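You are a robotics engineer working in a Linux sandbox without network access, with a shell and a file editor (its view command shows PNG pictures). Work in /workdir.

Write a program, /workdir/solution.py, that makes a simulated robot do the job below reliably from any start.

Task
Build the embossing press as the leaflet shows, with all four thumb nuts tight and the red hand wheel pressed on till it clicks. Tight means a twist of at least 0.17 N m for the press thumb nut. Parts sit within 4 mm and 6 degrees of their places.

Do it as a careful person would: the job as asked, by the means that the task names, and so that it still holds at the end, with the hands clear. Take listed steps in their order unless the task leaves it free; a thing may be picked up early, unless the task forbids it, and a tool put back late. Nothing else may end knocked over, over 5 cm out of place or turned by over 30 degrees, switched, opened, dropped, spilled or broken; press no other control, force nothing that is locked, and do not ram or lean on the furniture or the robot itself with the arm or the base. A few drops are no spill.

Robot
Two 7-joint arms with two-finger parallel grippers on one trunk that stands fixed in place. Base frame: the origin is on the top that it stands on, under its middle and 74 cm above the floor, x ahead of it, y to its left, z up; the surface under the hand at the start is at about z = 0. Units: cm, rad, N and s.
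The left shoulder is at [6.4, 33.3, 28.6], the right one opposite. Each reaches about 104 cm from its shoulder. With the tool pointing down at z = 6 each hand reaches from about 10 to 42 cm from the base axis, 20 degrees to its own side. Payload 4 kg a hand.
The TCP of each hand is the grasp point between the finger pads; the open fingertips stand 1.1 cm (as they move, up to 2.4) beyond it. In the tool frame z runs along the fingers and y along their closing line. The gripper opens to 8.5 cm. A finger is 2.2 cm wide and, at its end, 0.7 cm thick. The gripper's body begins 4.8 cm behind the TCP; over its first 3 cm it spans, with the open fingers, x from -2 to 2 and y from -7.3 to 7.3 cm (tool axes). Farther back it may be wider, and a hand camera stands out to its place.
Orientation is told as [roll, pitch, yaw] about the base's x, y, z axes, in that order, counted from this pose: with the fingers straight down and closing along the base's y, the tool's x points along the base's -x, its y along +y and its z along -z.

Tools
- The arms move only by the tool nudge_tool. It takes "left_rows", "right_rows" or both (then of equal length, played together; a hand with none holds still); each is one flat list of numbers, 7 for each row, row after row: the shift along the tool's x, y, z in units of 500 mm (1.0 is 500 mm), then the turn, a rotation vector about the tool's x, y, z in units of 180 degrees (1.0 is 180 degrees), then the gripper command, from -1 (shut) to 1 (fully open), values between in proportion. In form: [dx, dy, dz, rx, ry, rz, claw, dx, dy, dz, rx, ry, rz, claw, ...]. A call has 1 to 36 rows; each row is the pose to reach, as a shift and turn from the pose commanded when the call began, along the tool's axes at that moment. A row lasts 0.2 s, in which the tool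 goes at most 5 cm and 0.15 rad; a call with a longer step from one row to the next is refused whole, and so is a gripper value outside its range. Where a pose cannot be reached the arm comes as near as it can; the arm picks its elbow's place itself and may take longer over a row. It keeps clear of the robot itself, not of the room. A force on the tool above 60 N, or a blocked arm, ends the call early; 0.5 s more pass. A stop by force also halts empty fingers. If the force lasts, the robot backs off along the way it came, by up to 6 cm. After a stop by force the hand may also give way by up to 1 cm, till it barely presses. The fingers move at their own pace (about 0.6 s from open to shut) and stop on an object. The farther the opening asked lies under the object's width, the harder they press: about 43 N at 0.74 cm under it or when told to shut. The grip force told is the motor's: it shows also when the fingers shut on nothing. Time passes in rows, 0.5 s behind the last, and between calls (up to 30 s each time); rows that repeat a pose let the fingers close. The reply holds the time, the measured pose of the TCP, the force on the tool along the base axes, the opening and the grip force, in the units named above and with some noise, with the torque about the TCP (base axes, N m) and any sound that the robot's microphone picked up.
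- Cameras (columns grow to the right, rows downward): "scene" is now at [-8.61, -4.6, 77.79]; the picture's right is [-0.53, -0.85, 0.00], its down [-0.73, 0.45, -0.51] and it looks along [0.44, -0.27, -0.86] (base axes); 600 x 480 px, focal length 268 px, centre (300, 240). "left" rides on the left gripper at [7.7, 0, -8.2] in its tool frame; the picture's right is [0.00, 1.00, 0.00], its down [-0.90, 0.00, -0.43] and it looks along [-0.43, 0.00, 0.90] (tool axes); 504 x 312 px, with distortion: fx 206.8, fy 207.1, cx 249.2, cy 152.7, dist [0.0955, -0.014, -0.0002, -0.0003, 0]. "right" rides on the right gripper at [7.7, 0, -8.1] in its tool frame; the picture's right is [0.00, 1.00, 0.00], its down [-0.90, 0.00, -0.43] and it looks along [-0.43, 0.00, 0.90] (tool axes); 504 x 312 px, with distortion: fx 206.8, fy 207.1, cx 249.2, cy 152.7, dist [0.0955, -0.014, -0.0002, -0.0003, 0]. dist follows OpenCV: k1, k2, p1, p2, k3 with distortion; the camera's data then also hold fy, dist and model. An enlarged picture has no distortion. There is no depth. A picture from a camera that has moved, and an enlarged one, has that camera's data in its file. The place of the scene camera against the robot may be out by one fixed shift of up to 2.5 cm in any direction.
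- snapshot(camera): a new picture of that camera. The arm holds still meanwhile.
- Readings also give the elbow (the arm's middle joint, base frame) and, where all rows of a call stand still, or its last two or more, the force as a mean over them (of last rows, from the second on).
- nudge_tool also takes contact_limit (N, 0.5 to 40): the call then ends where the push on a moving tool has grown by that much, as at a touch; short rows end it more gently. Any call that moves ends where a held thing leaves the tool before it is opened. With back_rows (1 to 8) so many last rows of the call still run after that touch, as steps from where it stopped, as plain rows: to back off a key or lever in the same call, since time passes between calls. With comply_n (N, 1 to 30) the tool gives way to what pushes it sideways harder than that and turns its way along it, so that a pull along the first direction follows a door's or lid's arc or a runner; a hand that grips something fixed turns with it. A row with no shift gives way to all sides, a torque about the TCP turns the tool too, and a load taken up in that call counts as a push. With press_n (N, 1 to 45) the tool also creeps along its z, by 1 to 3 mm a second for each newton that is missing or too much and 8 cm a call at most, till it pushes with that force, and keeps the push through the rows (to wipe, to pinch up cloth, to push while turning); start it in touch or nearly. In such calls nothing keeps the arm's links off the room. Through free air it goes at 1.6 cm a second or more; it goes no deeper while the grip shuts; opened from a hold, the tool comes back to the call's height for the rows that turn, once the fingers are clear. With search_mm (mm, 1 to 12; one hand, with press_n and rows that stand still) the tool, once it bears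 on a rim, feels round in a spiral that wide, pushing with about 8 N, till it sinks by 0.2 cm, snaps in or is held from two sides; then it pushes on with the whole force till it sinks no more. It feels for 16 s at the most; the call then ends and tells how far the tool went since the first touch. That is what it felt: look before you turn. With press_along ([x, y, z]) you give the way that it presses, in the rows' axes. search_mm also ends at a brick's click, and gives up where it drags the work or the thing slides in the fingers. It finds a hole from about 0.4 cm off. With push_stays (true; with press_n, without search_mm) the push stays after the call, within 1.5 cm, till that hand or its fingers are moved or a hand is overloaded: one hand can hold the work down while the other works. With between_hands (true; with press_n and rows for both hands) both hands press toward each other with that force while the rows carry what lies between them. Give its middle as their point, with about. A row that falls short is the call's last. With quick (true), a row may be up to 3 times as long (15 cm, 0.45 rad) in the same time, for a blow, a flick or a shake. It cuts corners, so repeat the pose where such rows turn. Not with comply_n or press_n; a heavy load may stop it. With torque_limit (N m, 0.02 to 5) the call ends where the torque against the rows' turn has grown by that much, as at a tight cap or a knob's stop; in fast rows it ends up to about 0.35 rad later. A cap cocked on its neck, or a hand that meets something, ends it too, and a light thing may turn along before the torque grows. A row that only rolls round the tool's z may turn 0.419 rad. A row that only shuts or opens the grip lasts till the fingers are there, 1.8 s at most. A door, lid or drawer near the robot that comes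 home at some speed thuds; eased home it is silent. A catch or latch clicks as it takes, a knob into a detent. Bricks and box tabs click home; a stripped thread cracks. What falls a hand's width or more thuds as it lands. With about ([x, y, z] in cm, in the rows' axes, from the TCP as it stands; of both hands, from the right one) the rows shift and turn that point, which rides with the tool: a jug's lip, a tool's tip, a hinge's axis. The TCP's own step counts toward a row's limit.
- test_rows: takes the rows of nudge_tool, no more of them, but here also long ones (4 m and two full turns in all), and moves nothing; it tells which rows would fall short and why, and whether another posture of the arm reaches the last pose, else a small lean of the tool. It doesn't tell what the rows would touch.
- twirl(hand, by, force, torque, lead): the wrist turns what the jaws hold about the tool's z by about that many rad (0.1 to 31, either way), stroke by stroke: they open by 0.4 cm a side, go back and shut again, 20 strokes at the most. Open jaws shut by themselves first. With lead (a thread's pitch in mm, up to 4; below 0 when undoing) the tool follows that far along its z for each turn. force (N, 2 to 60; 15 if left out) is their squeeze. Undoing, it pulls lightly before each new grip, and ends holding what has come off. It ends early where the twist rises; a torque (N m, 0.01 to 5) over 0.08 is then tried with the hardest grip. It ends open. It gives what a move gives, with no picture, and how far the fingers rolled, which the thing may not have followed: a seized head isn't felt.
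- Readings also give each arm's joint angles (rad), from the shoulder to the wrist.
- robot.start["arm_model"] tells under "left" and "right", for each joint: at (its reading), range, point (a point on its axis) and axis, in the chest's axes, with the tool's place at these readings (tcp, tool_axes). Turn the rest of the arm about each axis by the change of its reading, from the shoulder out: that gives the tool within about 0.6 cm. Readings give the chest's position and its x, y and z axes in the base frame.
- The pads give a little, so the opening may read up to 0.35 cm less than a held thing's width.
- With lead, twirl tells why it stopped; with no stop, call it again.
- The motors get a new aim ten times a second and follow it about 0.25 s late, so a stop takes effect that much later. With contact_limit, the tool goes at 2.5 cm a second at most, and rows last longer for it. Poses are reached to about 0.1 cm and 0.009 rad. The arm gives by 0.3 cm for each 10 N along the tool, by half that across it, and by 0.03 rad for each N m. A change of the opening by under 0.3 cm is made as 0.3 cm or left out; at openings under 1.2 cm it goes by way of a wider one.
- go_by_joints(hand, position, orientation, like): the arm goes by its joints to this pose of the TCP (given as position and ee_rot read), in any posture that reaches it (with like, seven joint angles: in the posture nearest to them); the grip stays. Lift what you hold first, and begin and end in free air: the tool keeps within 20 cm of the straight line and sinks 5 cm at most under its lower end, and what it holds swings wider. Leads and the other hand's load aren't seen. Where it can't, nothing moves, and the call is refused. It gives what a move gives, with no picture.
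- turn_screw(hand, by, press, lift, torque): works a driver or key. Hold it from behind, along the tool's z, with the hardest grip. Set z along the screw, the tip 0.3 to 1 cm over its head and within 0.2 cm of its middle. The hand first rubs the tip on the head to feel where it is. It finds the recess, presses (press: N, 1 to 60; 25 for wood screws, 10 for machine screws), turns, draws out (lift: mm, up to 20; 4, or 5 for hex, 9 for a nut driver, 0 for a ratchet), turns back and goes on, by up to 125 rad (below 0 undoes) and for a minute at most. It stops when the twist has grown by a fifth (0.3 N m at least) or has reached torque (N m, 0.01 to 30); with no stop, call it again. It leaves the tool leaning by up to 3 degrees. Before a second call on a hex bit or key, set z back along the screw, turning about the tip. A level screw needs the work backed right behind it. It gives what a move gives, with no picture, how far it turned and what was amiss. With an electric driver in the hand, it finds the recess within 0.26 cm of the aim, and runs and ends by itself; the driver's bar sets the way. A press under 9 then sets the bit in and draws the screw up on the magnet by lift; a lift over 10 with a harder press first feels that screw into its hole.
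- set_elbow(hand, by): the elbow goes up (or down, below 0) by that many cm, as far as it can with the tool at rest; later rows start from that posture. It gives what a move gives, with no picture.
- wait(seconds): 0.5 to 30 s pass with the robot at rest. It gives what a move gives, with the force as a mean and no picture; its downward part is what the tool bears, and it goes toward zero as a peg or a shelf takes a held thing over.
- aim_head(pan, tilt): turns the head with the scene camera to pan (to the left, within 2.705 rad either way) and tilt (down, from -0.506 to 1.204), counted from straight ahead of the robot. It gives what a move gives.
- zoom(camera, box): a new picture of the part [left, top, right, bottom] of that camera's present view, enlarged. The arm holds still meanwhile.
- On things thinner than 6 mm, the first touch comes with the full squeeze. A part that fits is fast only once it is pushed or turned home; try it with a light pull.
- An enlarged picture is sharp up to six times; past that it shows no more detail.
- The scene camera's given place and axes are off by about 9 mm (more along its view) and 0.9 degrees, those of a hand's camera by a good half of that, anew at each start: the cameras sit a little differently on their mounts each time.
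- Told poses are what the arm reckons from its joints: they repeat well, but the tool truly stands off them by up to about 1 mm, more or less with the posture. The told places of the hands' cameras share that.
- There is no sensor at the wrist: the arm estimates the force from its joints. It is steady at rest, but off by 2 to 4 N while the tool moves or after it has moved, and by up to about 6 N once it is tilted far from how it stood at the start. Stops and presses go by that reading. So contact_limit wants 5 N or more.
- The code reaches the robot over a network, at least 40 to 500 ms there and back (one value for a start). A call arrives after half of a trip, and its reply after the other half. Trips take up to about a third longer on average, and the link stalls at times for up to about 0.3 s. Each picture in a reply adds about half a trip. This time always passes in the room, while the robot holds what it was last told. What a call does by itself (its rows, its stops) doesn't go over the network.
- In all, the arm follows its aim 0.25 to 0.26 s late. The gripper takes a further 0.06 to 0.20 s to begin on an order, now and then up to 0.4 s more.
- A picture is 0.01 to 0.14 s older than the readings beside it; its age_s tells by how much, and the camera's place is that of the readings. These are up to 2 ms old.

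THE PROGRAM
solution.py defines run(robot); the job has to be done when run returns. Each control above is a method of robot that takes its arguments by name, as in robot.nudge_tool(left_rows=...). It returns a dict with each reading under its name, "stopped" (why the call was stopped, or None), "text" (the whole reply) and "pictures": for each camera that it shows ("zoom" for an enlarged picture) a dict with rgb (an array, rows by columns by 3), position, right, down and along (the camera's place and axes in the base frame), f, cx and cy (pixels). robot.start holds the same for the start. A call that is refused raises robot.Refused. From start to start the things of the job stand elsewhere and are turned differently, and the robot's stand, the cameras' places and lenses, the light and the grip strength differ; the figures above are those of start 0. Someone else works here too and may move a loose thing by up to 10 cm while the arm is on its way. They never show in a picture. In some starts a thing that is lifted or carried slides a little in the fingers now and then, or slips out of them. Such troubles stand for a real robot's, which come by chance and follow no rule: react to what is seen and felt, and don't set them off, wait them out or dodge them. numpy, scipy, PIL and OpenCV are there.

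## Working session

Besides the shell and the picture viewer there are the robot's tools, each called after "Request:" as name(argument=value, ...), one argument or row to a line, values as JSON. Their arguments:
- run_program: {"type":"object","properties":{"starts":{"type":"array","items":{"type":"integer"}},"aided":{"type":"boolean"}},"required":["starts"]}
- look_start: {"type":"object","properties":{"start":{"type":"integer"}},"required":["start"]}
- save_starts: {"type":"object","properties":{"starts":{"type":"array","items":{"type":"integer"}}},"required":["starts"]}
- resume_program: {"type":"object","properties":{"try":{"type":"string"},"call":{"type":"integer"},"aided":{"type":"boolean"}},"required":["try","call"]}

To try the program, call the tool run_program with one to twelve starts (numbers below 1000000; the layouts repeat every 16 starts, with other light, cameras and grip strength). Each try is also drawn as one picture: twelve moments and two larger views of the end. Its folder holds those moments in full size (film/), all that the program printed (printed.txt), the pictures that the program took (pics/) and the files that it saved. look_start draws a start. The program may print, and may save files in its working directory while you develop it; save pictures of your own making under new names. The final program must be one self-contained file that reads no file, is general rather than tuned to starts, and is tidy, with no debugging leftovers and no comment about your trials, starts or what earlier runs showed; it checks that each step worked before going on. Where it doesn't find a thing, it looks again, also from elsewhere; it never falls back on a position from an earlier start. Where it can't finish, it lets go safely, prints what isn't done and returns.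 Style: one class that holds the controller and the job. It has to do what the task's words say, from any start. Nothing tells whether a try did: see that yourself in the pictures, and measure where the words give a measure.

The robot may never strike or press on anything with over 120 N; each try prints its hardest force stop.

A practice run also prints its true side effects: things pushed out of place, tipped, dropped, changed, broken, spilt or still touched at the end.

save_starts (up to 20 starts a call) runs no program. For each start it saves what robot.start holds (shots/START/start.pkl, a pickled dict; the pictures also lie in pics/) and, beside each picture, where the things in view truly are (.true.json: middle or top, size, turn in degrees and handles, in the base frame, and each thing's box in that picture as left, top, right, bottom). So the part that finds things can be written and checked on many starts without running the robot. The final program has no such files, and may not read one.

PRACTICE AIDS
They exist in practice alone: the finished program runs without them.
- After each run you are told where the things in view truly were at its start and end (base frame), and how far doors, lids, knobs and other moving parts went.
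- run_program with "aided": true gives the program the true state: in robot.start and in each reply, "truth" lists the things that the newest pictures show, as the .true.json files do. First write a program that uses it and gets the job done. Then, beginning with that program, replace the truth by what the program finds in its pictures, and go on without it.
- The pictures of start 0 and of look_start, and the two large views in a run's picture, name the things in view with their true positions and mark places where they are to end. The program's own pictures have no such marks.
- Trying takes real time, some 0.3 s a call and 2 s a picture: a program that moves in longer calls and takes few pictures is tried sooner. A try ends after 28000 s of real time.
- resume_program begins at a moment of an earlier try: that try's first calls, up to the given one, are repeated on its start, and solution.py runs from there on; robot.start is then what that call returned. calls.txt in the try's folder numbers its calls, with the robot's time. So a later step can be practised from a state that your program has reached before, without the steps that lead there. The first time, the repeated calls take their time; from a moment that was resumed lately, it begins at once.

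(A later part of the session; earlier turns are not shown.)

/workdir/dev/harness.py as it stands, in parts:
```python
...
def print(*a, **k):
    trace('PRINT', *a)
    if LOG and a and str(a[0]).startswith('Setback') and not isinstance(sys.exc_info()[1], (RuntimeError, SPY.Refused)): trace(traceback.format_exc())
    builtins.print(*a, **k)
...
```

```bash
cd /workdir; sed -n 286,580p src/f_job.py
```

```text
        return sorted(fits, key=lambda fit: -fit.score)

    def examine(self, thing, guess):
        """Looks at a place from two sides and gives the best fit of the thing there, level or leaning."""
        part, middle = self.model(thing), centre_of(thing.name, guess)
        corners, blockers, views = apply(guess, part.shape.corners), self.around(thing, middle), []
        radius = np.linalg.norm(corners - middle, axis=1).max() + 2.5
        for _ in range(2):
            views.append(self.look_at(middle, 30, radius, blockers, views))
            if views[-1] is None:
                return None
        lowest = corners[:, 2].min()
        levels = [lowest, 0.4] if lowest > 1 else [lowest]
        guesses = [guess] + [fit.pose for view in views for fit in
                             self.sightings(thing, view, levels, lambda p: apart(p, middle) < 3.5)[:5]]
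        fits = [fit_pose(views, part, T, (0.5, 0.5, 0.6, lean, lean, 0.1), blockers=blockers)
                for T in guesses for lean in (0, 0.15)]
        best = fits[np.argmax([fit.evidence for fit in fits] * np.tile([1, 0.85], len(guesses)))]
        if best.trust < 0.95 and thing is not self.press:
            best = max(best, *spot_tumbled(views, part, middle, blockers, 8), key=lambda fit: fit.evidence)
        if thing is not self.press:
            flipped = [fit_pose(views, part, T, (0.3, 0.3, 0.3, 0.02, 0.02, 0.02), blockers=blockers)
                       for T in half_turns(thing.name, best.pose)]
            best = max([best] + [fit for fit in flipped if fit.evidence > best.evidence + 30],
                       key=lambda fit: fit.evidence)
        if thing.name == "die":
            best.pose = max(best.pose, half_turns("die", best.pose)[0], key=lambda T: star_evidence(views, T))
        return best

    def find(self, thing):
        """Looks for a thing that was moved or has fallen: at its last place, round it, and then all over the table."""
        def guesses():
            yield thing.pose
            views = []
            for target in [middle_of(thing)] * 2 + self.sweep():
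                view = self.look_at(target * (1, 1, 0), 40, 22, unlike=views[-1:])
                if view:
                    views.append(view)
                    fits = self.sightings(thing, view, [0.4], self.in_work_area)
                    if self.press and thing is not self.press:
                        fits += self.sightings(thing, view, [5.8, 11], lambda p: apart(p, self.press.pose[:3, 3]) < 7)
                    yield from [fit.pose for fit in sorted(fits, key=lambda fit: -fit.score)[:3] if fit.score > 0.55]

        def merit(fit):
            place = centre_of(thing.name, fit.pose)
            tries = sum(apart(place, T[:3, 3]) < 3 for T in thing.tried[1:])
            likely = max(np.exp(-apart(place, middle_of(thing)) / 40), ramp(fit.trust, 0.75, 0.95))
            return fit.evidence * likely * 0.8 ** tries

        fits, visited = [], []
        enough = 0.75 if KINDS[thing.name].colour in ("teal", "orange", "red") else 0.85
        for guess in guesses():
            if sum(np.linalg.norm(centre_of(thing.name, guess) - place) < 3 for place in visited) < 2:
                visited.append(centre_of(thing.name, guess))
                fits += filter(None, [self.examine(thing, guess)])
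                if fits and fits[-1].trust > enough and merit(fits[-1]) > 120:
                    break
        best = max((fit for fit in fits if fit.trust > 0.66), key=merit, default=None)
        if best is None:
            raise RuntimeError(f"the {thing.name} was not found")
        T = settled(thing.name, best.pose)
        if thing is self.press:
            T = min(on_table(T), on_table(T) @ turn(Z, np.pi), key=lambda T: abs(wrap(yaw_of(T) - yaw_of(thing.pose))))
        self.set_pose(thing, T)
        thing.lost, thing.score = False, best.trust

    def calibrate(self):
        """Circles the camera over the base: that gives the camera's true mounting, and the base's pose."""
        base, T = KINDS["base"], self.press.pose
        out = unit(T[:3, 3] - self.foot)
        middle = self.foot + out * max(23, apart(T[:3, 3], self.foot))
        outline = np.r_[box(8.2, 8, (-0.5, -0.5)), [(*rod, 14) for rod in RODS]]
        views, label = [], 0.0
        for roll, aside in ((-2.2, 0), (-0.75, 0), (0.75, 0), (2.2, 0), (0.3, 7), (-0.3, -7)):
            x, y, _ = middle + aside * np.cross(Z, out)
            self.travel(flat(x, y, 24, np.arctan2(out[1], out[0]) + np.pi + roll) @ DOWN, opening=OPEN)
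            view = self.look(apply(T, outline))
            fit = max((fit_pose([view], base, T @ turn(Z, a), (1, 1, 0.6, 0.02, 0.02, 0.06))
                       for a in ((0,) if views else (0, QUARTER))), key=lambda fit: fit.score)
            fit = fit_pose([view], base, fit.pose, (0.5, 0.5, 0.5, 0.03, 0.03, 0.03), search=False)
            if fit.trust > 0.8:
                views.append((view.told, inv(view.camera) @ fit.pose))
                label += label_evidence(view, fit.pose) - label_evidence(view, fit.pose @ turn(Z, np.pi))
                T = on_table(fit.pose)
        lens, T, error = calibration(self.rounds + [views]) if len(views) >= 4 else (None, None, np.inf)
        if error > 0.003:
            self.press.lost = True
            raise RuntimeError("the base was not seen well")
        self.lens = lens
        self.rounds.append(views)
        self.set_pose(self.press, T @ turn(Z, np.pi * (label < 0)))

    def recheck(self, thing):
        """A close look at a loose thing from where the hand is."""
        part = self.model(thing)
        view = self.look(padded(corners_of(thing), 1.2))
        turns = np.arange(4 // part.repeats if part.repeats and thing.pose[2, 2] > 0.99 and not thing.seat else 1)
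        spin = 0.1 if part.repeats or abs(thing.pose[2, 2]) < 0.99 else 0
        fit = max((fit_pose([view], part, thing.pose @ turn(Z, k * QUARTER), (0.7, 0.7, 0, 0, 0, spin),
                            blockers=self.around(thing)) for k in turns), key=lambda fit: fit.score)
        if fit.trust < min(0.68, 0.72 * thing.score):
            thing.lost = True
            raise RuntimeError(f"the {thing.name} is not where it was")
        self.set_pose(thing, fit.pose)

    def track_press(self, view):
        """Brings the press's pose up to date from a view; tells whether the press was seen."""
        T = self.press.pose
        fit = track([view], self.model(self.press), T, (0.2, 0.2, 0.05, 0.002, 0.002, 0.02), T @ shift(z=10),
                    self.around(self.press))
        self.press.lost = fit.support < 0.5
        if not self.press.lost:
            self.set_pose(self.press, on_table(fit.pose, 10))
        return not self.press.lost

    def track_bed(self, view):
        """Brings up to date how the bed lies in the press, where it is free to slide."""
        bed = next(t for t in self.things if t.name == "bed")
        fit = track([view], KINDS["bed"], bed.pose, (0.05, 0.2, 0, 0, 0, 0.005), self.press.pose, self.around(bed))
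        if fit.support > 0.5:
            bed.pose, bed.seat.pose = fit.pose, inv(self.press.pose) @ fit.pose
        return bed

    def observe(self):
        """Measures, in one picture, how the held part sits in the fingers and where the press stands. Gives the
        view if both were seen."""
        thing = self.held
        thing.pose = self.tool() @ thing.in_hand
        view = self.look(padded(np.r_[corners_of(thing), corners_of(self.press)], 0.5))
        pads = view.tool @ shift(z=tip_length(self.grips.width) - 0.6)
        fit = track([view], KINDS[thing.name], view.tool @ thing.in_hand, (0.12, 0.06, 0.04, 0.005, 0.015, 0.005), pads,
                    self.around(thing), wide=(0.6, 0.06, 0.6, 0.005, 0.12, 0.005))
        if fit.trust < 0.55:
            return None
        thing.pose, thing.in_hand = fit.pose, inv(view.tool) @ fit.pose
        return view if self.track_press(view) else None

    def inspect(self, thing):
        """Looks at a part that is built in; gives its height over its seat."""
        view = self.look(padded(corners_of(thing), 1.0))
        fit = track([view], KINDS[thing.name], thing.pose, (0.15, 0.15, 0.3, 0.02, 0.02, 0.02),
                    blockers=self.around(thing))
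        aside, height, angle = misfit(thing.name, fit.pose, thing.pose)
        if fit.trust < 0.55 or aside > 0.45 or abs(height) > thing.seat.home + 0.35 or angle > 0.1:
            thing.seat, thing.lost = None, True
            raise RuntimeError(f"the {thing.name} was not seen in its seat")
        return height

    # ------------------------------------------------------------ taking and putting down

    def plan(self, thing, grips, ends, back=9):
        """Chooses how to hold a thing, so that it can be taken and brought through one of the lists of poses.
        Gives the tool's pose in the thing's frame, that list, the cost, and how much is in the way of taking it."""
        picks = [thing.pose @ G for G in grips.poses]
        tried = [sum(likeness(T, F) for F in thing.tried) for T in picks]
        pick_cost, pick_joints = postures(self.arm, [[T @ shift(z=-back), T, shift(z=4) @ T] for T in picks])
        pick_cost += [10 * (1 + T[2, 2]) + setbacks for T, setbacks in zip(picks, tried)]
        end_cost, end_joints = postures(self.arm, [[T @ G for T in path] for G in grips.poses for path in ends])
        cost = pick_cost[:, None] + end_cost.reshape(len(picks), -1)
        cost += 0.05 * np.abs(end_joints.reshape(len(picks), -1, 7) - pick_joints[:, None]).sum(axis=2)

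        def crowding(T, place, others, backs):
            """A cost for the lack of room round the hand at T, and that far back, with the thing at that place."""
            floor = min(apply(place, KINDS[thing.name].shape.corners)[:, 2].min(), 1.4) - 0.1
            if T[2, 2] > -STEEPEST or apply(T, hand_shape(round(grips.width, 1)).corners)[:, 2].min() < floor:
                return np.inf
            room = min((clearance(hand_shape(OPEN if s == back else round(grips.opening, 1)), T @ shift(z=-s), *other)
                        for other in others for s in backs), default=5)
            return 8 * max(0, 0.4 - room) + 40 * (room <= 0) + 20 * max(0, T[2, 2] + 0.62)

        at_pick = functools.cache(lambda i: crowding(picks[i], thing.pose, self.around(thing), (0, 3, 6, back)))
        best = Record(cost=np.inf, hindrance=np.inf)
        for i, j in zip(*np.unravel_index(np.argsort(cost, axis=None), cost.shape)):
            if cost[i, j] >= best.cost:
                break
            end, total = ends[j][-1], cost[i, j] + at_pick(i)
            if total < best.cost:
                others = [(shape, T) for shape, T in self.around(thing, end[:3, 3])
                          if thing.name != "die" or shape is not KINDS["bed"].shape]
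                total += crowding(end @ grips.poses[i], end, others, [0])
            if total < best.cost:
                best = Record(hold=grips.poses[i], path=ends[j], cost=total, hindrance=at_pick(i) + tried[i])
        return best

    def reach(self, thing, grips, ends, back=9):
        """Looks closely at a thing and brings the open jaws round it. Gives the chosen list of poses."""
        for _ in range(3):
            choice, expected = self.plan(thing, grips, ends(), back), thing.pose
            if np.isinf(choice.cost):
                thing.lost = True
                raise RuntimeError(f"the {thing.name} is out of reach")
            thing.tried.append(expected @ choice.hold)
            self.travel(thing.tried[-1] @ shift(z=-back), thing.tried[-1:], opening=OPEN)
            self.recheck(thing)
            change = vector_of(inv(expected) @ thing.pose)
            if np.linalg.norm(change[:3]) < 1.0 and np.linalg.norm(change[3:]) < 0.2:
                break
        goal = thing.pose @ choice.hold
        self.opening[self.hand] = grips.opening
        self.approach(goal @ shift(z=3.5 - back), pace=2)
        if not self.move(goal, pace=0.5, contact_limit=8):
            self.settle(goal)
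        elif (inv(goal) @ self.tool())[2, 3] > -0.3:
            self.glide(0.05 * Z)
        else:
            self.give_up_grip(thing, "the fingers met something on the way to")
        return choice.path

    def give_up_grip(self, thing, why):
        thing.lost = True
        self.move(self.tool() @ shift(z=-6), pace=1.5)
        raise RuntimeError(f"{why} the {thing.name}")

    def take(self, thing, grips, ends, back=9):
        """Grips a thing so that it can go through one of the lists of poses, and gives that list."""
        path = self.reach(thing, grips, ends, back)
        self.jaws(0)
        if abs(self.width() - grips.width) > 0.45:
            self.jaws(grips.opening)
            self.give_up_grip(thing, "the jaws missed")
        thing.in_hand, thing.origin = inv(self.tool()) @ thing.pose, thing.pose
        self.held, self.grips = thing, grips
        return path

    def let_go(self, away):
        self.held = None
        self.jaws(self.grips.opening)
        self.glide(away)

    def put_down(self, T):
        """Sets the held part down, by feel, at about pose T."""
        thing = self.held
        self.carry(shift(z=1.2) @ T @ inv(thing.in_hand))
        self.glide(-2.2 * Z, pace=0.15, contact_limit=6)
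        self.glide(0.1 * Z)
        thing.pose = self.tool() @ thing.in_hand
        thing.lost = True
        self.let_go(-7 * self.tool()[:3, 2])

    def survey_ground(self, thing):
        """Looks over the table: gives places that are bare but for the thing itself, and places that are not."""
        press = self.press.pose[:3, 3]
        view = self.look_at(press, 45, 40)
        ground = np.array(grid(np.arange(-40, 40, 0.5), np.arange(-40, 40, 0.5), [0.6])) + press
        busy = sample(edge_maps(view, 2).max(axis=0), project(view, ground)) > 0.2
        busy &= ~hidden(outline_of(thing.name), thing.pose, view.camera[:3, 3], ground)
        known = np.vstack([self.arm.posts] + [apply(t.home, KINDS[t.name].shape.corners) for t in self.things])
        busy |= ~in_sight(view, ground, []) | (outside_of(known, ground) > 0)
        for other in self.things:
            if other is not thing:
                busy |= outside_of(corners_of(other), ground) < 0.5
        return ground[~busy], ground[busy]

    def spare_poses(self, name, turned, bare, busy):
        """Poses on bare ground for a part turned like this, a fallen one lying so that the hand can lean along it,
        and a cost for how awkward they are."""
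        shape, random = KINDS[name].shape, np.random.default_rng(0)
        poses = np.array([flat(*place, yaw) @ turned for place in random.choice(bare, 600) for yaw in ALL_ROUND])
        outline = np.r_[random.choice(shape.points, 60), KINDS[name].core] @ poses[:, :2, :3].swapaxes(1, 2)
        room = KDTree(busy[:, :2]).query(outline + poses[:, None, :2, 3])[0]
        cost = (50 * (room < 0.4).mean(axis=1) + 6 * ramp(room.min(axis=1), 2.5, 0)
                + 6 * ramp(apart(poses[:, None, :3, 3], self.arm.posts).min(axis=1), 24, 14))
        best = np.argsort(cost + random.uniform(0, 2, len(cost)))[:300]
        leaning = turn(Y, angle_between(turned[:3, 2], Z) / 2) @ DOWN
        holds = [[flat(*centre_of(name, T), np.arctan2(T[1, 2], T[0, 2])) @ leaning] for T in poses[best]]
        cost = cost[best] + np.minimum(postures(self.arm, holds)[0], 30)
        return poses[best[np.argsort(cost)[:20]]], np.sort(cost)[:20].mean()

    def drag(self, thing, busy):
        """Pulls a part that the jaws cannot get round toward open ground, with the fingertips on top of it."""
        shape, tree = KINDS[thing.name].shape, KDTree(busy[:, :2])
        outline = apply(thing.pose, shape.points[::5])[:, :2]
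        way = max((turn(Z, yaw)[:3, 0] * length for yaw in ALL_ROUND for length in (2, 4, 6)),
                  key=lambda way: sum(tree.query(outline + s * way[:2])[0].clip(0, 2).mean() for s in (0.3, 0.6, 1)))
        line = middle_of(thing) + np.outer(np.arange(0, 6, 0.1), Z)
        top = line[np.argmax(depth_in(outline_of(thing.name).solids, apply(inv(thing.pose), line)) < 0)]
        holds = [flat(*top + (tip_length(0) + 1) * Z, yaw) @ DOWN for yaw in ALL_ROUND]
        hold = holds[postures(self.arm, [[T, pose(way) @ T] for T in holds])[0].argmin()]
        thing.tried.append(hold)
        thing.lost = True
        self.travel(hold, [pose(way) @ hold], opening=0)
        if self.glide(-2 * Z, pace=0.15, contact_limit=6):
            self.glide(way, pace=0.3, press_n=8)
        self.glide(5 * Z)

    def set_aside(self, thing):
        """Turns a part that cannot be built in as it lies toward upright, and brings it home or to a bare spot."""
        ground, options = self.survey_ground(thing), []
        if len(thing.tried) % 5 == 4:
            return self.drag(thing, ground[1])
        for bite, risk in ((1.2, 0), (0.4, 6)):
            for grips, turned in spare_grips(thing.name, thing.pose, bite):
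                fallen = angle_between(turned[:3, 2], Z)
                homes = [(twins(thing.name, thing.home), -8)] if fallen < 0.5 else []
                for poses, cost in [self.spare_poses(thing.name, turned, *ground), *homes]:
```

```bash
cd /workdir/runs/043_start124; ls | head -80; cat ../../dev/mont.py
```

```text
calls.txt
film
film.png
fit_0007.jpg
fit_0010.jpg
fit_0013.jpg
fit_0016.jpg
fit_0019.jpg
fit_0022.jpg
fit_0025.jpg
fit_0028.jpg
fit_0031.jpg
fit_0034.jpg
fit_0037.jpg
fit_0040.jpg
fit_0044.jpg
fit_0056.jpg
fit_0060.jpg
fit_0063.jpg
fit_0066.jpg
fit_0069.jpg
fit_0072.jpg
fit_0075.jpg
fit_0078.jpg
fit_0087.jpg
fit_0096.jpg
fit_0100.jpg
fit_0113.jpg
fit_0116.jpg
fit_0119.jpg
fit_0128.jpg
fit_0135.jpg
fit_0142.jpg
fit_0150.jpg
fit_0154.jpg
fit_0163.jpg
fit_0167.jpg
fit_0174.jpg
fit_0178.jpg
fit_0188.jpg
fit_0200.jpg
fit_0203.jpg
fit_0207.jpg
fit_0217.jpg
fit_0232.jpg
fit_0235.jpg
fit_0239.jpg
fit_0242.jpg
fit_0258.jpg
fit_0261.jpg
fit_0264.jpg
fit_0274.jpg
fit_0278.jpg
fit_0286.jpg
fit_0290.jpg
fit_0299.jpg
fit_0303.jpg
fit_0310.jpg
fit_0314.jpg
fit_0323.jpg
fit_0327.jpg
fit_0335.jpg
fit_0339.jpg
fit_0342.jpg
fit_0355.jpg
fit_0358.jpg
fit_0367.jpg
fit_0371.jpg
fit_0379.jpg
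fit_0383.jpg
fit_0392.jpg
fit_0396.jpg
fit_0403.jpg
fit_0407.jpg
fit_0416.jpg
fit_0423.jpg
fit_0431.jpg
fit_0435.jpg
fit_0444.jpg
fit_0451.jpg
import sys,cv2,numpy as np
def mont(files,out,cols=4,scale=1.0,label=True):
    ims=[cv2.imread(f) if isinstance(f,str) else f for f in files]
    ims=[cv2.resize(i,None,fx=scale,fy=scale,interpolation=cv2.INTER_CUBIC if scale>1 else cv2.INTER_AREA) for i in ims]
    h=max(i.shape[0] for i in ims);w=max(i.shape[1] for i in ims)
    rows=(len(ims)+cols-1)//cols
    M=np.zeros((rows*h,cols*w,3),np.uint8)
    for k,i in enumerate(ims):
        i=i.copy()
        if label and isinstance(files[k],str): cv2.putText(i,files[k][-34:],(3,12),0,0.4,(0,255,255),1)
        M[k//cols*h:k//cols*h+i.shape[0],k%cols*w:k%cols*w+i.shape[1]]=i
    cv2.imwrite(out,M)
if __name__=='__main__':
    mont(sys.argv[4:],sys.argv[1],int(sys.argv[2]),float(sys.argv[3]))
```

```bash
cd /workdir/runs/043_start124; python3 ../../dev/mont.py /workdir/dev/m.png 3 1.0 fit_0178.jpg fit_0188.jpg fit_0203.jpg fit_0217.jpg fit_0274.jpg fit_0278.jpg; python3 -c "
import cv2; print(cv2.imread('/workdir/dev/m.png').shape)"; sed -n 178,192p calls.txt | cut -c1-200
```

```text
(940, 2268, 3)
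178 420.2 s zoom
179 423.5 s nudge_tool
180 426.9 s nudge_tool
181 427.9 s nudge_tool
182 429.0 s nudge_tool
183 430.0 s nudge_tool
184 431.8 s nudge_tool
185 433.2 s nudge_tool
186 441.4 s nudge_tool
187 445.1 s nudge_tool
188 445.2 s zoom
189 446.8 s nudge_tool
190 448.3 s nudge_tool
191 456.3 s nudge_tool
192 459.8 s nudge_tool
```

View /workdir/dev/m.png

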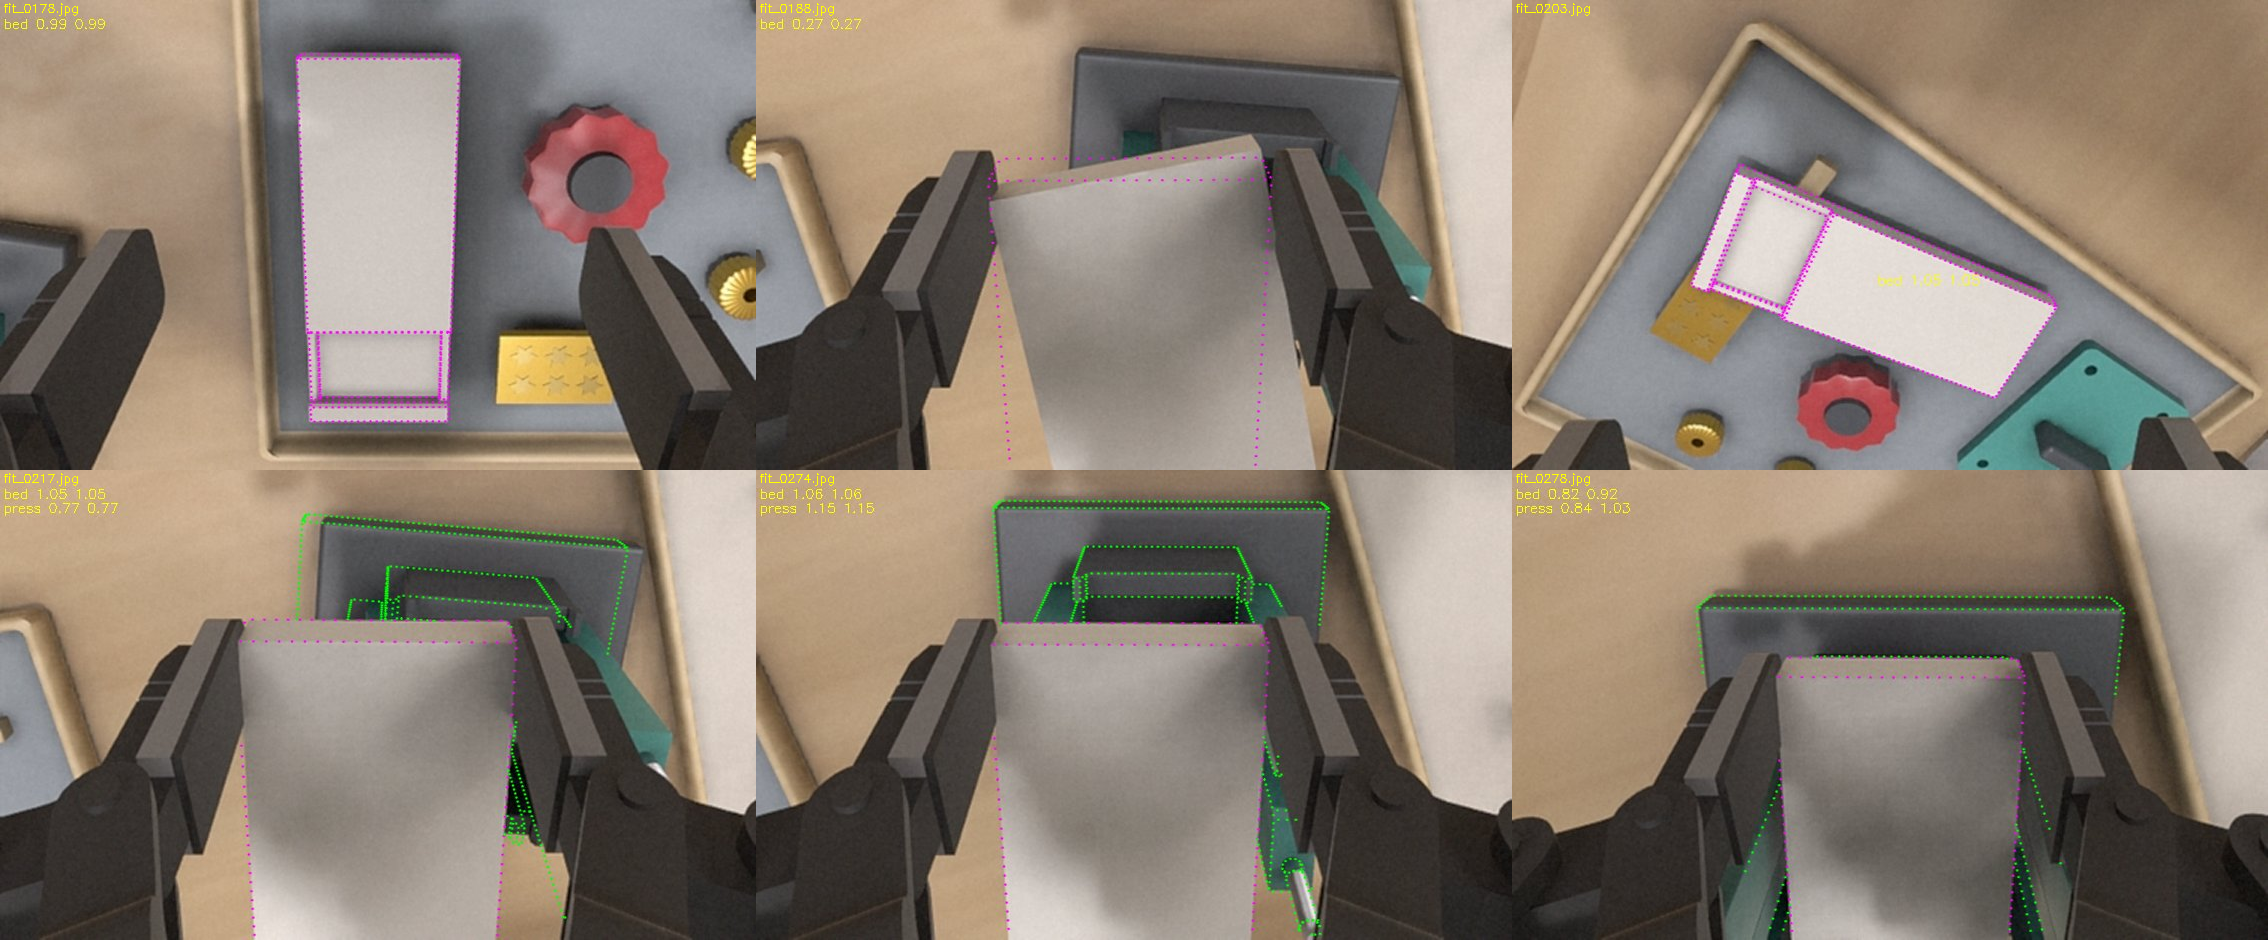

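```bash
cd /workdir; cat dev/harness.py; ls runs/043_start124/film runs/043_start124/*.pkl | head -100 | tr '\n' ' '
```

```text
# ================= development harness (not part of the final program)
import pickle, time, os, traceback, sys, builtins
CONFIG = dict()
LOG = None
def short(t):
    for a, b in (("the force on the tool changed by as much as was asked", "CONTACT"), ("; the commanded pose now lies on the row's line, as far along as the tool got", ""), ("; the commanded pose is now the measured one", ""), ("stopped in ", ""), ("it sank and bears again, or is held from two sides", "SANK"), ("tool went since the first touch", ""), (" (left hand)", ""), (" (right hand)", "")): t = t.replace(a, b)
    return t
def _fmt(x):
    if isinstance(x, str): return short(x)
    if isinstance(x, np.ndarray): return np.array2string(x.astype(float), precision=2, suppress_small=True, separator=' ', max_line_width=200).replace('  ', ' ')
    if isinstance(x, (float, np.floating)): return f'{x:.2f}'
    return str(x)
def trace(*a):
    if LOG: LOG.write(f'{SPY.n:4d} {SPY.t:6.1f} ' + ' '.join(_fmt(x) for x in a) + '\n'); LOG.flush()
def print(*a, **k):
    trace('PRINT', *a)
    if LOG and a and str(a[0]).startswith('Setback') and not isinstance(sys.exc_info()[1], (RuntimeError, SPY.Refused)): trace(traceback.format_exc())
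    builtins.print(*a, **k)
class Spy:
    def __init__(s, robot): s.r = robot; s.n = 0; s.start = robot.start; s.Refused = robot.Refused; s.t = 0; s.pics = []
    def __getattr__(s, name):
        f = getattr(s.r, name)
        def g(**k):
            try: r = f(**k)
            except s.Refused as e:
                s.n += 1; trace('REFUSED', name, str(e)[:300], np.array(k.get('like', [])), np.array(k.get('position', []))); raise
            s.n += 1
            if 'time' in r: s.t = r['time']
            extra = [l for l in r['text'].split('\n') if l.strip() and not l.startswith(('left_', 'right_', 'chest', 'head', 'time', 'left joints', 'right joints'))]
            text = short(' / '.join(extra) or r['stopped'] or '')
            if name not in ('zoom', 'snapshot') and text and not (text.endswith('CONTACT') and len(text) < 18): trace('#', name, '|', text[:400])
            if name == 'zoom': s.pics.append(r['pictures']['zoom'])
            return r
        return g
_fit, _track, _calibration = fit_pose, track, calibration
_drawn = {}; _last = []
def _name(part): return next((k for k, p in KINDS.items() if p is part), 'press')
def fit_pose(views, part, T, spread, about=None, blockers=(), search=True):
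    f = _fit(views, part, T, spread, about, blockers, search); _last.append(f)
    if LOG:
        for v in views: _drawn.setdefault(v.n, (v, []))[1].append((_name(part), part.shape, f, list(blockers)))
    return f
def track(views, part, T, spread, about=None, blockers=(), wide=None):
    _last.clear(); f = _track(views, part, T, spread, about, blockers, wide)
    trace('  track', _name(part), 'trust', f.trust, 'sup', np.array([g.support for g in _last]), f.step)
    for v in views:
        if v.n in _drawn: _drawn[v.n][1][:] = [e for e in _drawn[v.n][1] if e[2] is f or not any(e[2] is g for g in _last)]
    return f
def calibration(r):
    out = _calibration(r); trace('  calibration', len(r[-1]), vector_of(out[0]) * [1, 1, 1, 100, 100, 100], f'{out[2]:.4f}'); return out
def _flush():
    for n, (v, fits) in list(_drawn.items()):
        im = cv2.resize(v.rgb[..., ::-1], None, fx=1.5, fy=1.5, interpolation=cv2.INTER_CUBIC)
        im = (255 * (im / 255.) ** 0.8).astype(np.uint8)
        best = {}
        for name, sh, f, bl in fits:
            key = (name, *np.round(f.pose[:2, 3] / 4))
            if key not in best or f.evidence >= best[key][2].evidence: best[key] = (name, sh, f, bl)
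        for j, (name, sh, f, bl) in enumerate(best.values()):
            if len(best) > 4 and f.score < 0.5: continue
            i = visible_edges(v, sh, f.pose, bl)
            for u in (project(v, apply(f.pose, sh.points[i])) + 0.5) * 1.5 - 0.5: cv2.circle(im, tuple((u * 16).round().astype(int)), 10, (255, 0, 255) if name != 'press' else (0, 255, 0), -1, cv2.LINE_AA, 4)
            u = project(v, f.pose[:3, 3]) * 1.5
            cv2.putText(im, f'{name} {f.score:.2f} {f.trust:.2f}', (3, 28 + 14 * j) if len(best) <= 3 else tuple(u.astype(int)), 0, 0.45, (0, 255, 255), 1)
        cv2.imwrite(f'fit_{n:04d}.jpg', im, [1, 85])
    _drawn.clear()
def where(T): return np.r_[T[:3, 3], np.degrees(yaw_of(T)), np.degrees(angle_between(T[:3, 2], Z))]
class Dev(PressBuilder):
    def look(s, *a, **k):
        if len(_drawn) > 3: _flush()
        v = super().look(*a, **k); v.n = s.robot.n; _drawn[v.n] = (v, [])
        if CONFIG.get('keep'):
            pickle.dump(dict(picture=s.robot.pics[-1], lens=s.lens, wood=s.wood, tool=v.tool, w=s.width(), things=s.things, held=s.held, press=s.press), open(f'view_{s.robot.n:04d}.pkl', 'wb'))
        s.robot.pics.clear()
        return v
    def recheck(s, thing):
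        _last.clear(); before = thing.pose
        try: super().recheck(thing)
        finally: trace('  recheck', thing.name, 'trust', np.array([f.trust for f in _last]), 'score', max(f.score for f in _last), vector_of(inv(before) @ thing.pose)[[0, 1, 5]])
    def examine(s, thing, guess):
        f = super().examine(thing, guess); trace('  examine', thing.name, where(guess), '->', *(() if f is None else (where(f.pose), 'trust', f.trust, 'ev', round(f.evidence)))); return f
    def find(s, thing):
        trace('find', thing.name, where(thing.pose)); super().find(thing); trace('found', thing.name, where(thing.pose))
    def survey(s, names, first):
        super().survey(names, first); trace('survey', ' '.join(f'{t.name[:5]}={t.score:.2f}' for t in s.things))
    def choose_station(s, view):
        T = super().choose_station(view); trace('station', where(T), apart(T[:3, 3], s.foot), 'from', where(s.press.pose)); return T
    def take(s, thing, grips, ends, back=9):
        p = super().take(thing, grips, ends, back); trace('take', thing.name, s.width(), f'({grips.width})', 'lean', np.degrees(angle_between(s.tool()[:3, 2], -Z)), 'radial', apart(s.tool()[:3, 3], s.foot)); return p
    def lower(s, target):
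        def once(tag):
            s._hs = []; ok = PressBuilder.lower(s, target); hs = s._hs[1:]; hs = hs[:1] if hs[0] < target.home else hs
            trace(tag, target.name, ok, len(hs) - 1, ' '.join(f'{h:.2f}' for h in hs)); return ok
        for r in CONFIG.get('trials', []):
            a = np.random.default_rng(s.robot.n).uniform(0, 7); off = r * np.array([np.cos(a), np.sin(a)]); P = s.press.pose; H = s.held.in_hand
            s.settle(s.tool_for(target.pose @ shift(*off), target.entry + 0.3)); once(f'TRIAL {r} {_fmt(off)}')
            s.glide((target.entry + 0.8 - s.height_over(target.pose)) * (s.press.pose @ target.pose)[:3, 2], pace=0.4); s.aim(target, target.entry + 0.3)
            trace('   moved', vector_of(inv(P) @ s.press.pose)[[0, 1, 5]], 'slid', vector_of(s.held.in_hand @ inv(H))[[0, 2, 4]])
        return once('lower')
    def height_over(s, place):
        h = super().height_over(place); getattr(s, '_hs', []).append(h); return h
    def track_bed(s, view):
        b = super().track_bed(view); trace('  bed at', b.seat.pose[:2, 3]); return b
    def set_aside(s, thing):
        trace('set aside', thing.name, where(thing.pose)); super().set_aside(thing)
    def spare_poses(s, name, turned, bare, busy):
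        ends, cost = super().spare_poses(name, turned, bare, busy); trace('  spare', np.degrees(angle_between(turned[:3, 2], Z)), 'cost', cost); return ends, cost
    def plan(s, thing, grips, ends, back=9):
        p = super().plan(thing, grips, ends, back)
        if p.hindrance > 0 and (np.isfinite(p.cost) or len(ends) < 3): trace('  plan', thing.name, grips.width, 'cost', p.cost, 'hindrance', p.hindrance)
        return p
    def put_down(s, T):
        trace('put down', where(T)); super().put_down(T)
    def order(s, name, **k):
        if name == 'twirl' and CONFIG.get('no_twirl'): s._tight = True; return 'rose to the torque'
        if name == 'go_by_joints' and s.held: trace('carry by joints')
        r = super().order(name, **k)
        if k.get('press_n') and not k.get('search_mm'): trace('  pushed', k['press_n'], s.reading('wrist_force') @ s.press.pose[:3, :3])
        return r
    def inspect(s, thing):
        h = super().inspect(thing)
        return 0 if CONFIG.get('no_twirl') else h
    def follow(s, poses, hand=None, **feel):
        drops = CONFIG.get('drop', {})
        if s.held and drops.get(s.held.name) and len(poses) > 20 and not feel and s.held.origin[2, 2] > 0.9:
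            k = int((len(poses) - 1) * drops[s.held.name].pop(0)); super().follow(poses[:k + 1]); trace('FORCED DROP', s.held.name, where(s.tool() @ s.held.in_hand))
            s.opening[s.hand] = min(OPEN, s.grips.width + 0.8); super().follow(poses[k + 1:k + 4] or poses[-1:]); s.jaws(0)
        return super().follow(poses, hand, **feel)
    def steps(s):
        for k, (title, job) in enumerate(super().steps()):
            if CONFIG.get('first', 0) <= k <= CONFIG.get('last', 99):
                def go(k=k, title=title, job=job):
                    _flush(); d = {a: v for a, v in s.__dict__.items() if a not in ('robot', 'state')}; d['_step'] = k
                    pickle.dump(d, open(f'state_{s.robot.n:04d}.pkl', 'wb')); trace('===', k, title, f'cpu {time.process_time():.0f}'); job()
                yield title, go
def run(robot):
    global SPY, LOG
    SPY = Spy(robot); LOG = open('log.txt', 'w')
    if isinstance(CONFIG.get('resume'), list):
        def t_of(f):
            return float(next(l for l in open(os.path.dirname(f) + '/log.txt') if '===' in l and int(l.split()[0]) == int(f[-8:-4])).split()[1])
        CONFIG['resume'] = min(CONFIG['resume'], key=lambda f: abs(t_of(f) - robot.start['time']))
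    if CONFIG.get('resume'):
        b = Dev.__new__(Dev); b.__dict__.update(pickle.load(open(CONFIG['resume'], 'rb'))); b.robot, b.state = SPY, robot.start
        CONFIG['last'] = b._step + CONFIG.get('more', 99)
        CONFIG['first'] = b._step; SPY.n = int(CONFIG['resume'][-8:-4])
    else: b = Dev(SPY)
    if CONFIG.get('random_drops'):
        g = np.random.default_rng(int(abs(robot.start['pictures']['scene']['position'].sum()) * 1e4) + CONFIG.get('seed', 0))
        CONFIG['drop'] = {n: [round(g.uniform(0.1, 1.0), 2)] for n in g.choice(CONFIG.get('drop_kinds', list(KINDS)[1:]), CONFIG['random_drops'], replace=False).tolist()}; trace('DROPS', CONFIG['drop'])
    try: (globals().get('experiment') or Dev.build)(b)
    except Exception: trace(traceback.format_exc()); traceback.print_exc(file=sys.stdout)
    finally:
        _flush(); trace('end', f'cpu {time.process_time():.0f}', *([where(b.press.pose)] if b.press else []))
runs/043_start124/state_0000.pkl runs/043_start124/state_0025.pkl runs/043_start124/state_0040.pkl runs/043_start124/state_0075.pkl runs/043_start124/state_0096.pkl runs/043_start124/state_0110.pkl runs/043_start124/state_0150.pkl runs/043_start124/state_0174.pkl runs/043_start124/state_0197.pkl runs/043_start124/state_0229.pkl runs/043_start124/state_0286.pkl runs/043_start124/state_0310.pkl runs/043_start124/state_0335.pkl runs/043_start124/state_0355.pkl runs/043_start124/state_0379.pkl runs/043_start124/state_0403.pkl runs/043_start124/state_0431.pkl runs/043_start124/state_0467.pkl runs/043_start124/state_0503.pkl runs/043_start124/state_0541.pkl runs/043_start124/state_0579.pkl runs/043_start124/view_0007.pkl runs/043_start124/view_0010.pkl runs/043_start124/view_0013.pkl runs/043_start124/view_0016.pkl runs/043_start124/view_0019.pkl runs/043_start124/view_0022.pkl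 runs/043_start124/view_0025.pkl runs/043_start124/view_0028.pkl runs/043_start124/view_0031.pkl runs/043_start124/view_0034.pkl runs/043_start124/view_0037.pkl runs/043_start124/view_0040.pkl runs/043_start124/view_0044.pkl runs/043_start124/view_0056.pkl runs/043_start124/view_0060.pkl runs/043_start124/view_0063.pkl runs/043_start124/view_0066.pkl runs/043_start124/view_0069.pkl runs/043_start124/view_0072.pkl runs/043_start124/view_0075.pkl runs/043_start124/view_0078.pkl runs/043_start124/view_0087.pkl runs/043_start124/view_0096.pkl runs/043_start124/view_0100.pkl runs/043_start124/view_0113.pkl runs/043_start124/view_0116.pkl runs/043_start124/view_0119.pkl runs/043_start124/view_0128.pkl runs/043_start124/view_0135.pkl runs/043_start124/view_0142.pkl runs/043_start124/view_0150.pkl runs/043_start124/view_0154.pkl runs/043_start124/view_0163.pkl runs/043_start124/view_0167.pkl runs/043_start124/view_0174.pkl runs/043_start124/view_0178.pkl runs/043_start124/view_0188.pkl runs/043_start124/view_0200.pkl runs/043_start124/view_0203.pkl runs/043_start124/view_0207.pkl runs/043_start124/view_0217.pkl runs/043_start124/view_0232.pkl runs/043_start124/view_0235.pkl runs/043_start124/view_0239.pkl runs/043_start124/view_0242.pkl runs/043_start124/view_0258.pkl runs/043_start124/view_0261.pkl runs/043_start124/view_0264.pkl runs/043_start124/view_0274.pkl runs/043_start124/view_0278.pkl runs/043_start124/view_0286.pkl runs/043_start124/view_0290.pkl runs/043_start124/view_0299.pkl runs/043_start124/view_0303.pkl runs/043_start124/view_0310.pkl runs/043_start124/view_0314.pkl runs/043_start124/view_0323.pkl runs/043_start124/view_0327.pkl runs/043_start124/view_0335.pkl runs/043_start124/view_0339.pkl runs/043_start124/view_0342.pkl runs/043_start124/view_0355.pkl runs/043_start124/view_0358.pkl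 runs/043_start124/view_0367.pkl runs/043_start124/view_0371.pkl runs/043_start124/view_0379.pkl runs/043_start124/view_0383.pkl runs/043_start124/view_0392.pkl runs/043_start124/view_0396.pkl runs/043_start124/view_0403.pkl runs/043_start124/view_0407.pkl runs/043_start124/view_0416.pkl runs/043_start124/view_0423.pkl runs/043_start124/view_0431.pkl runs/043_start124/view_0435.pkl runs/043_start124/view_0444.pkl runs/043_start124/view_0451.pkl runs/043_start124/view_0455.pkl runs/043_start124/view_0467.pkl 
```

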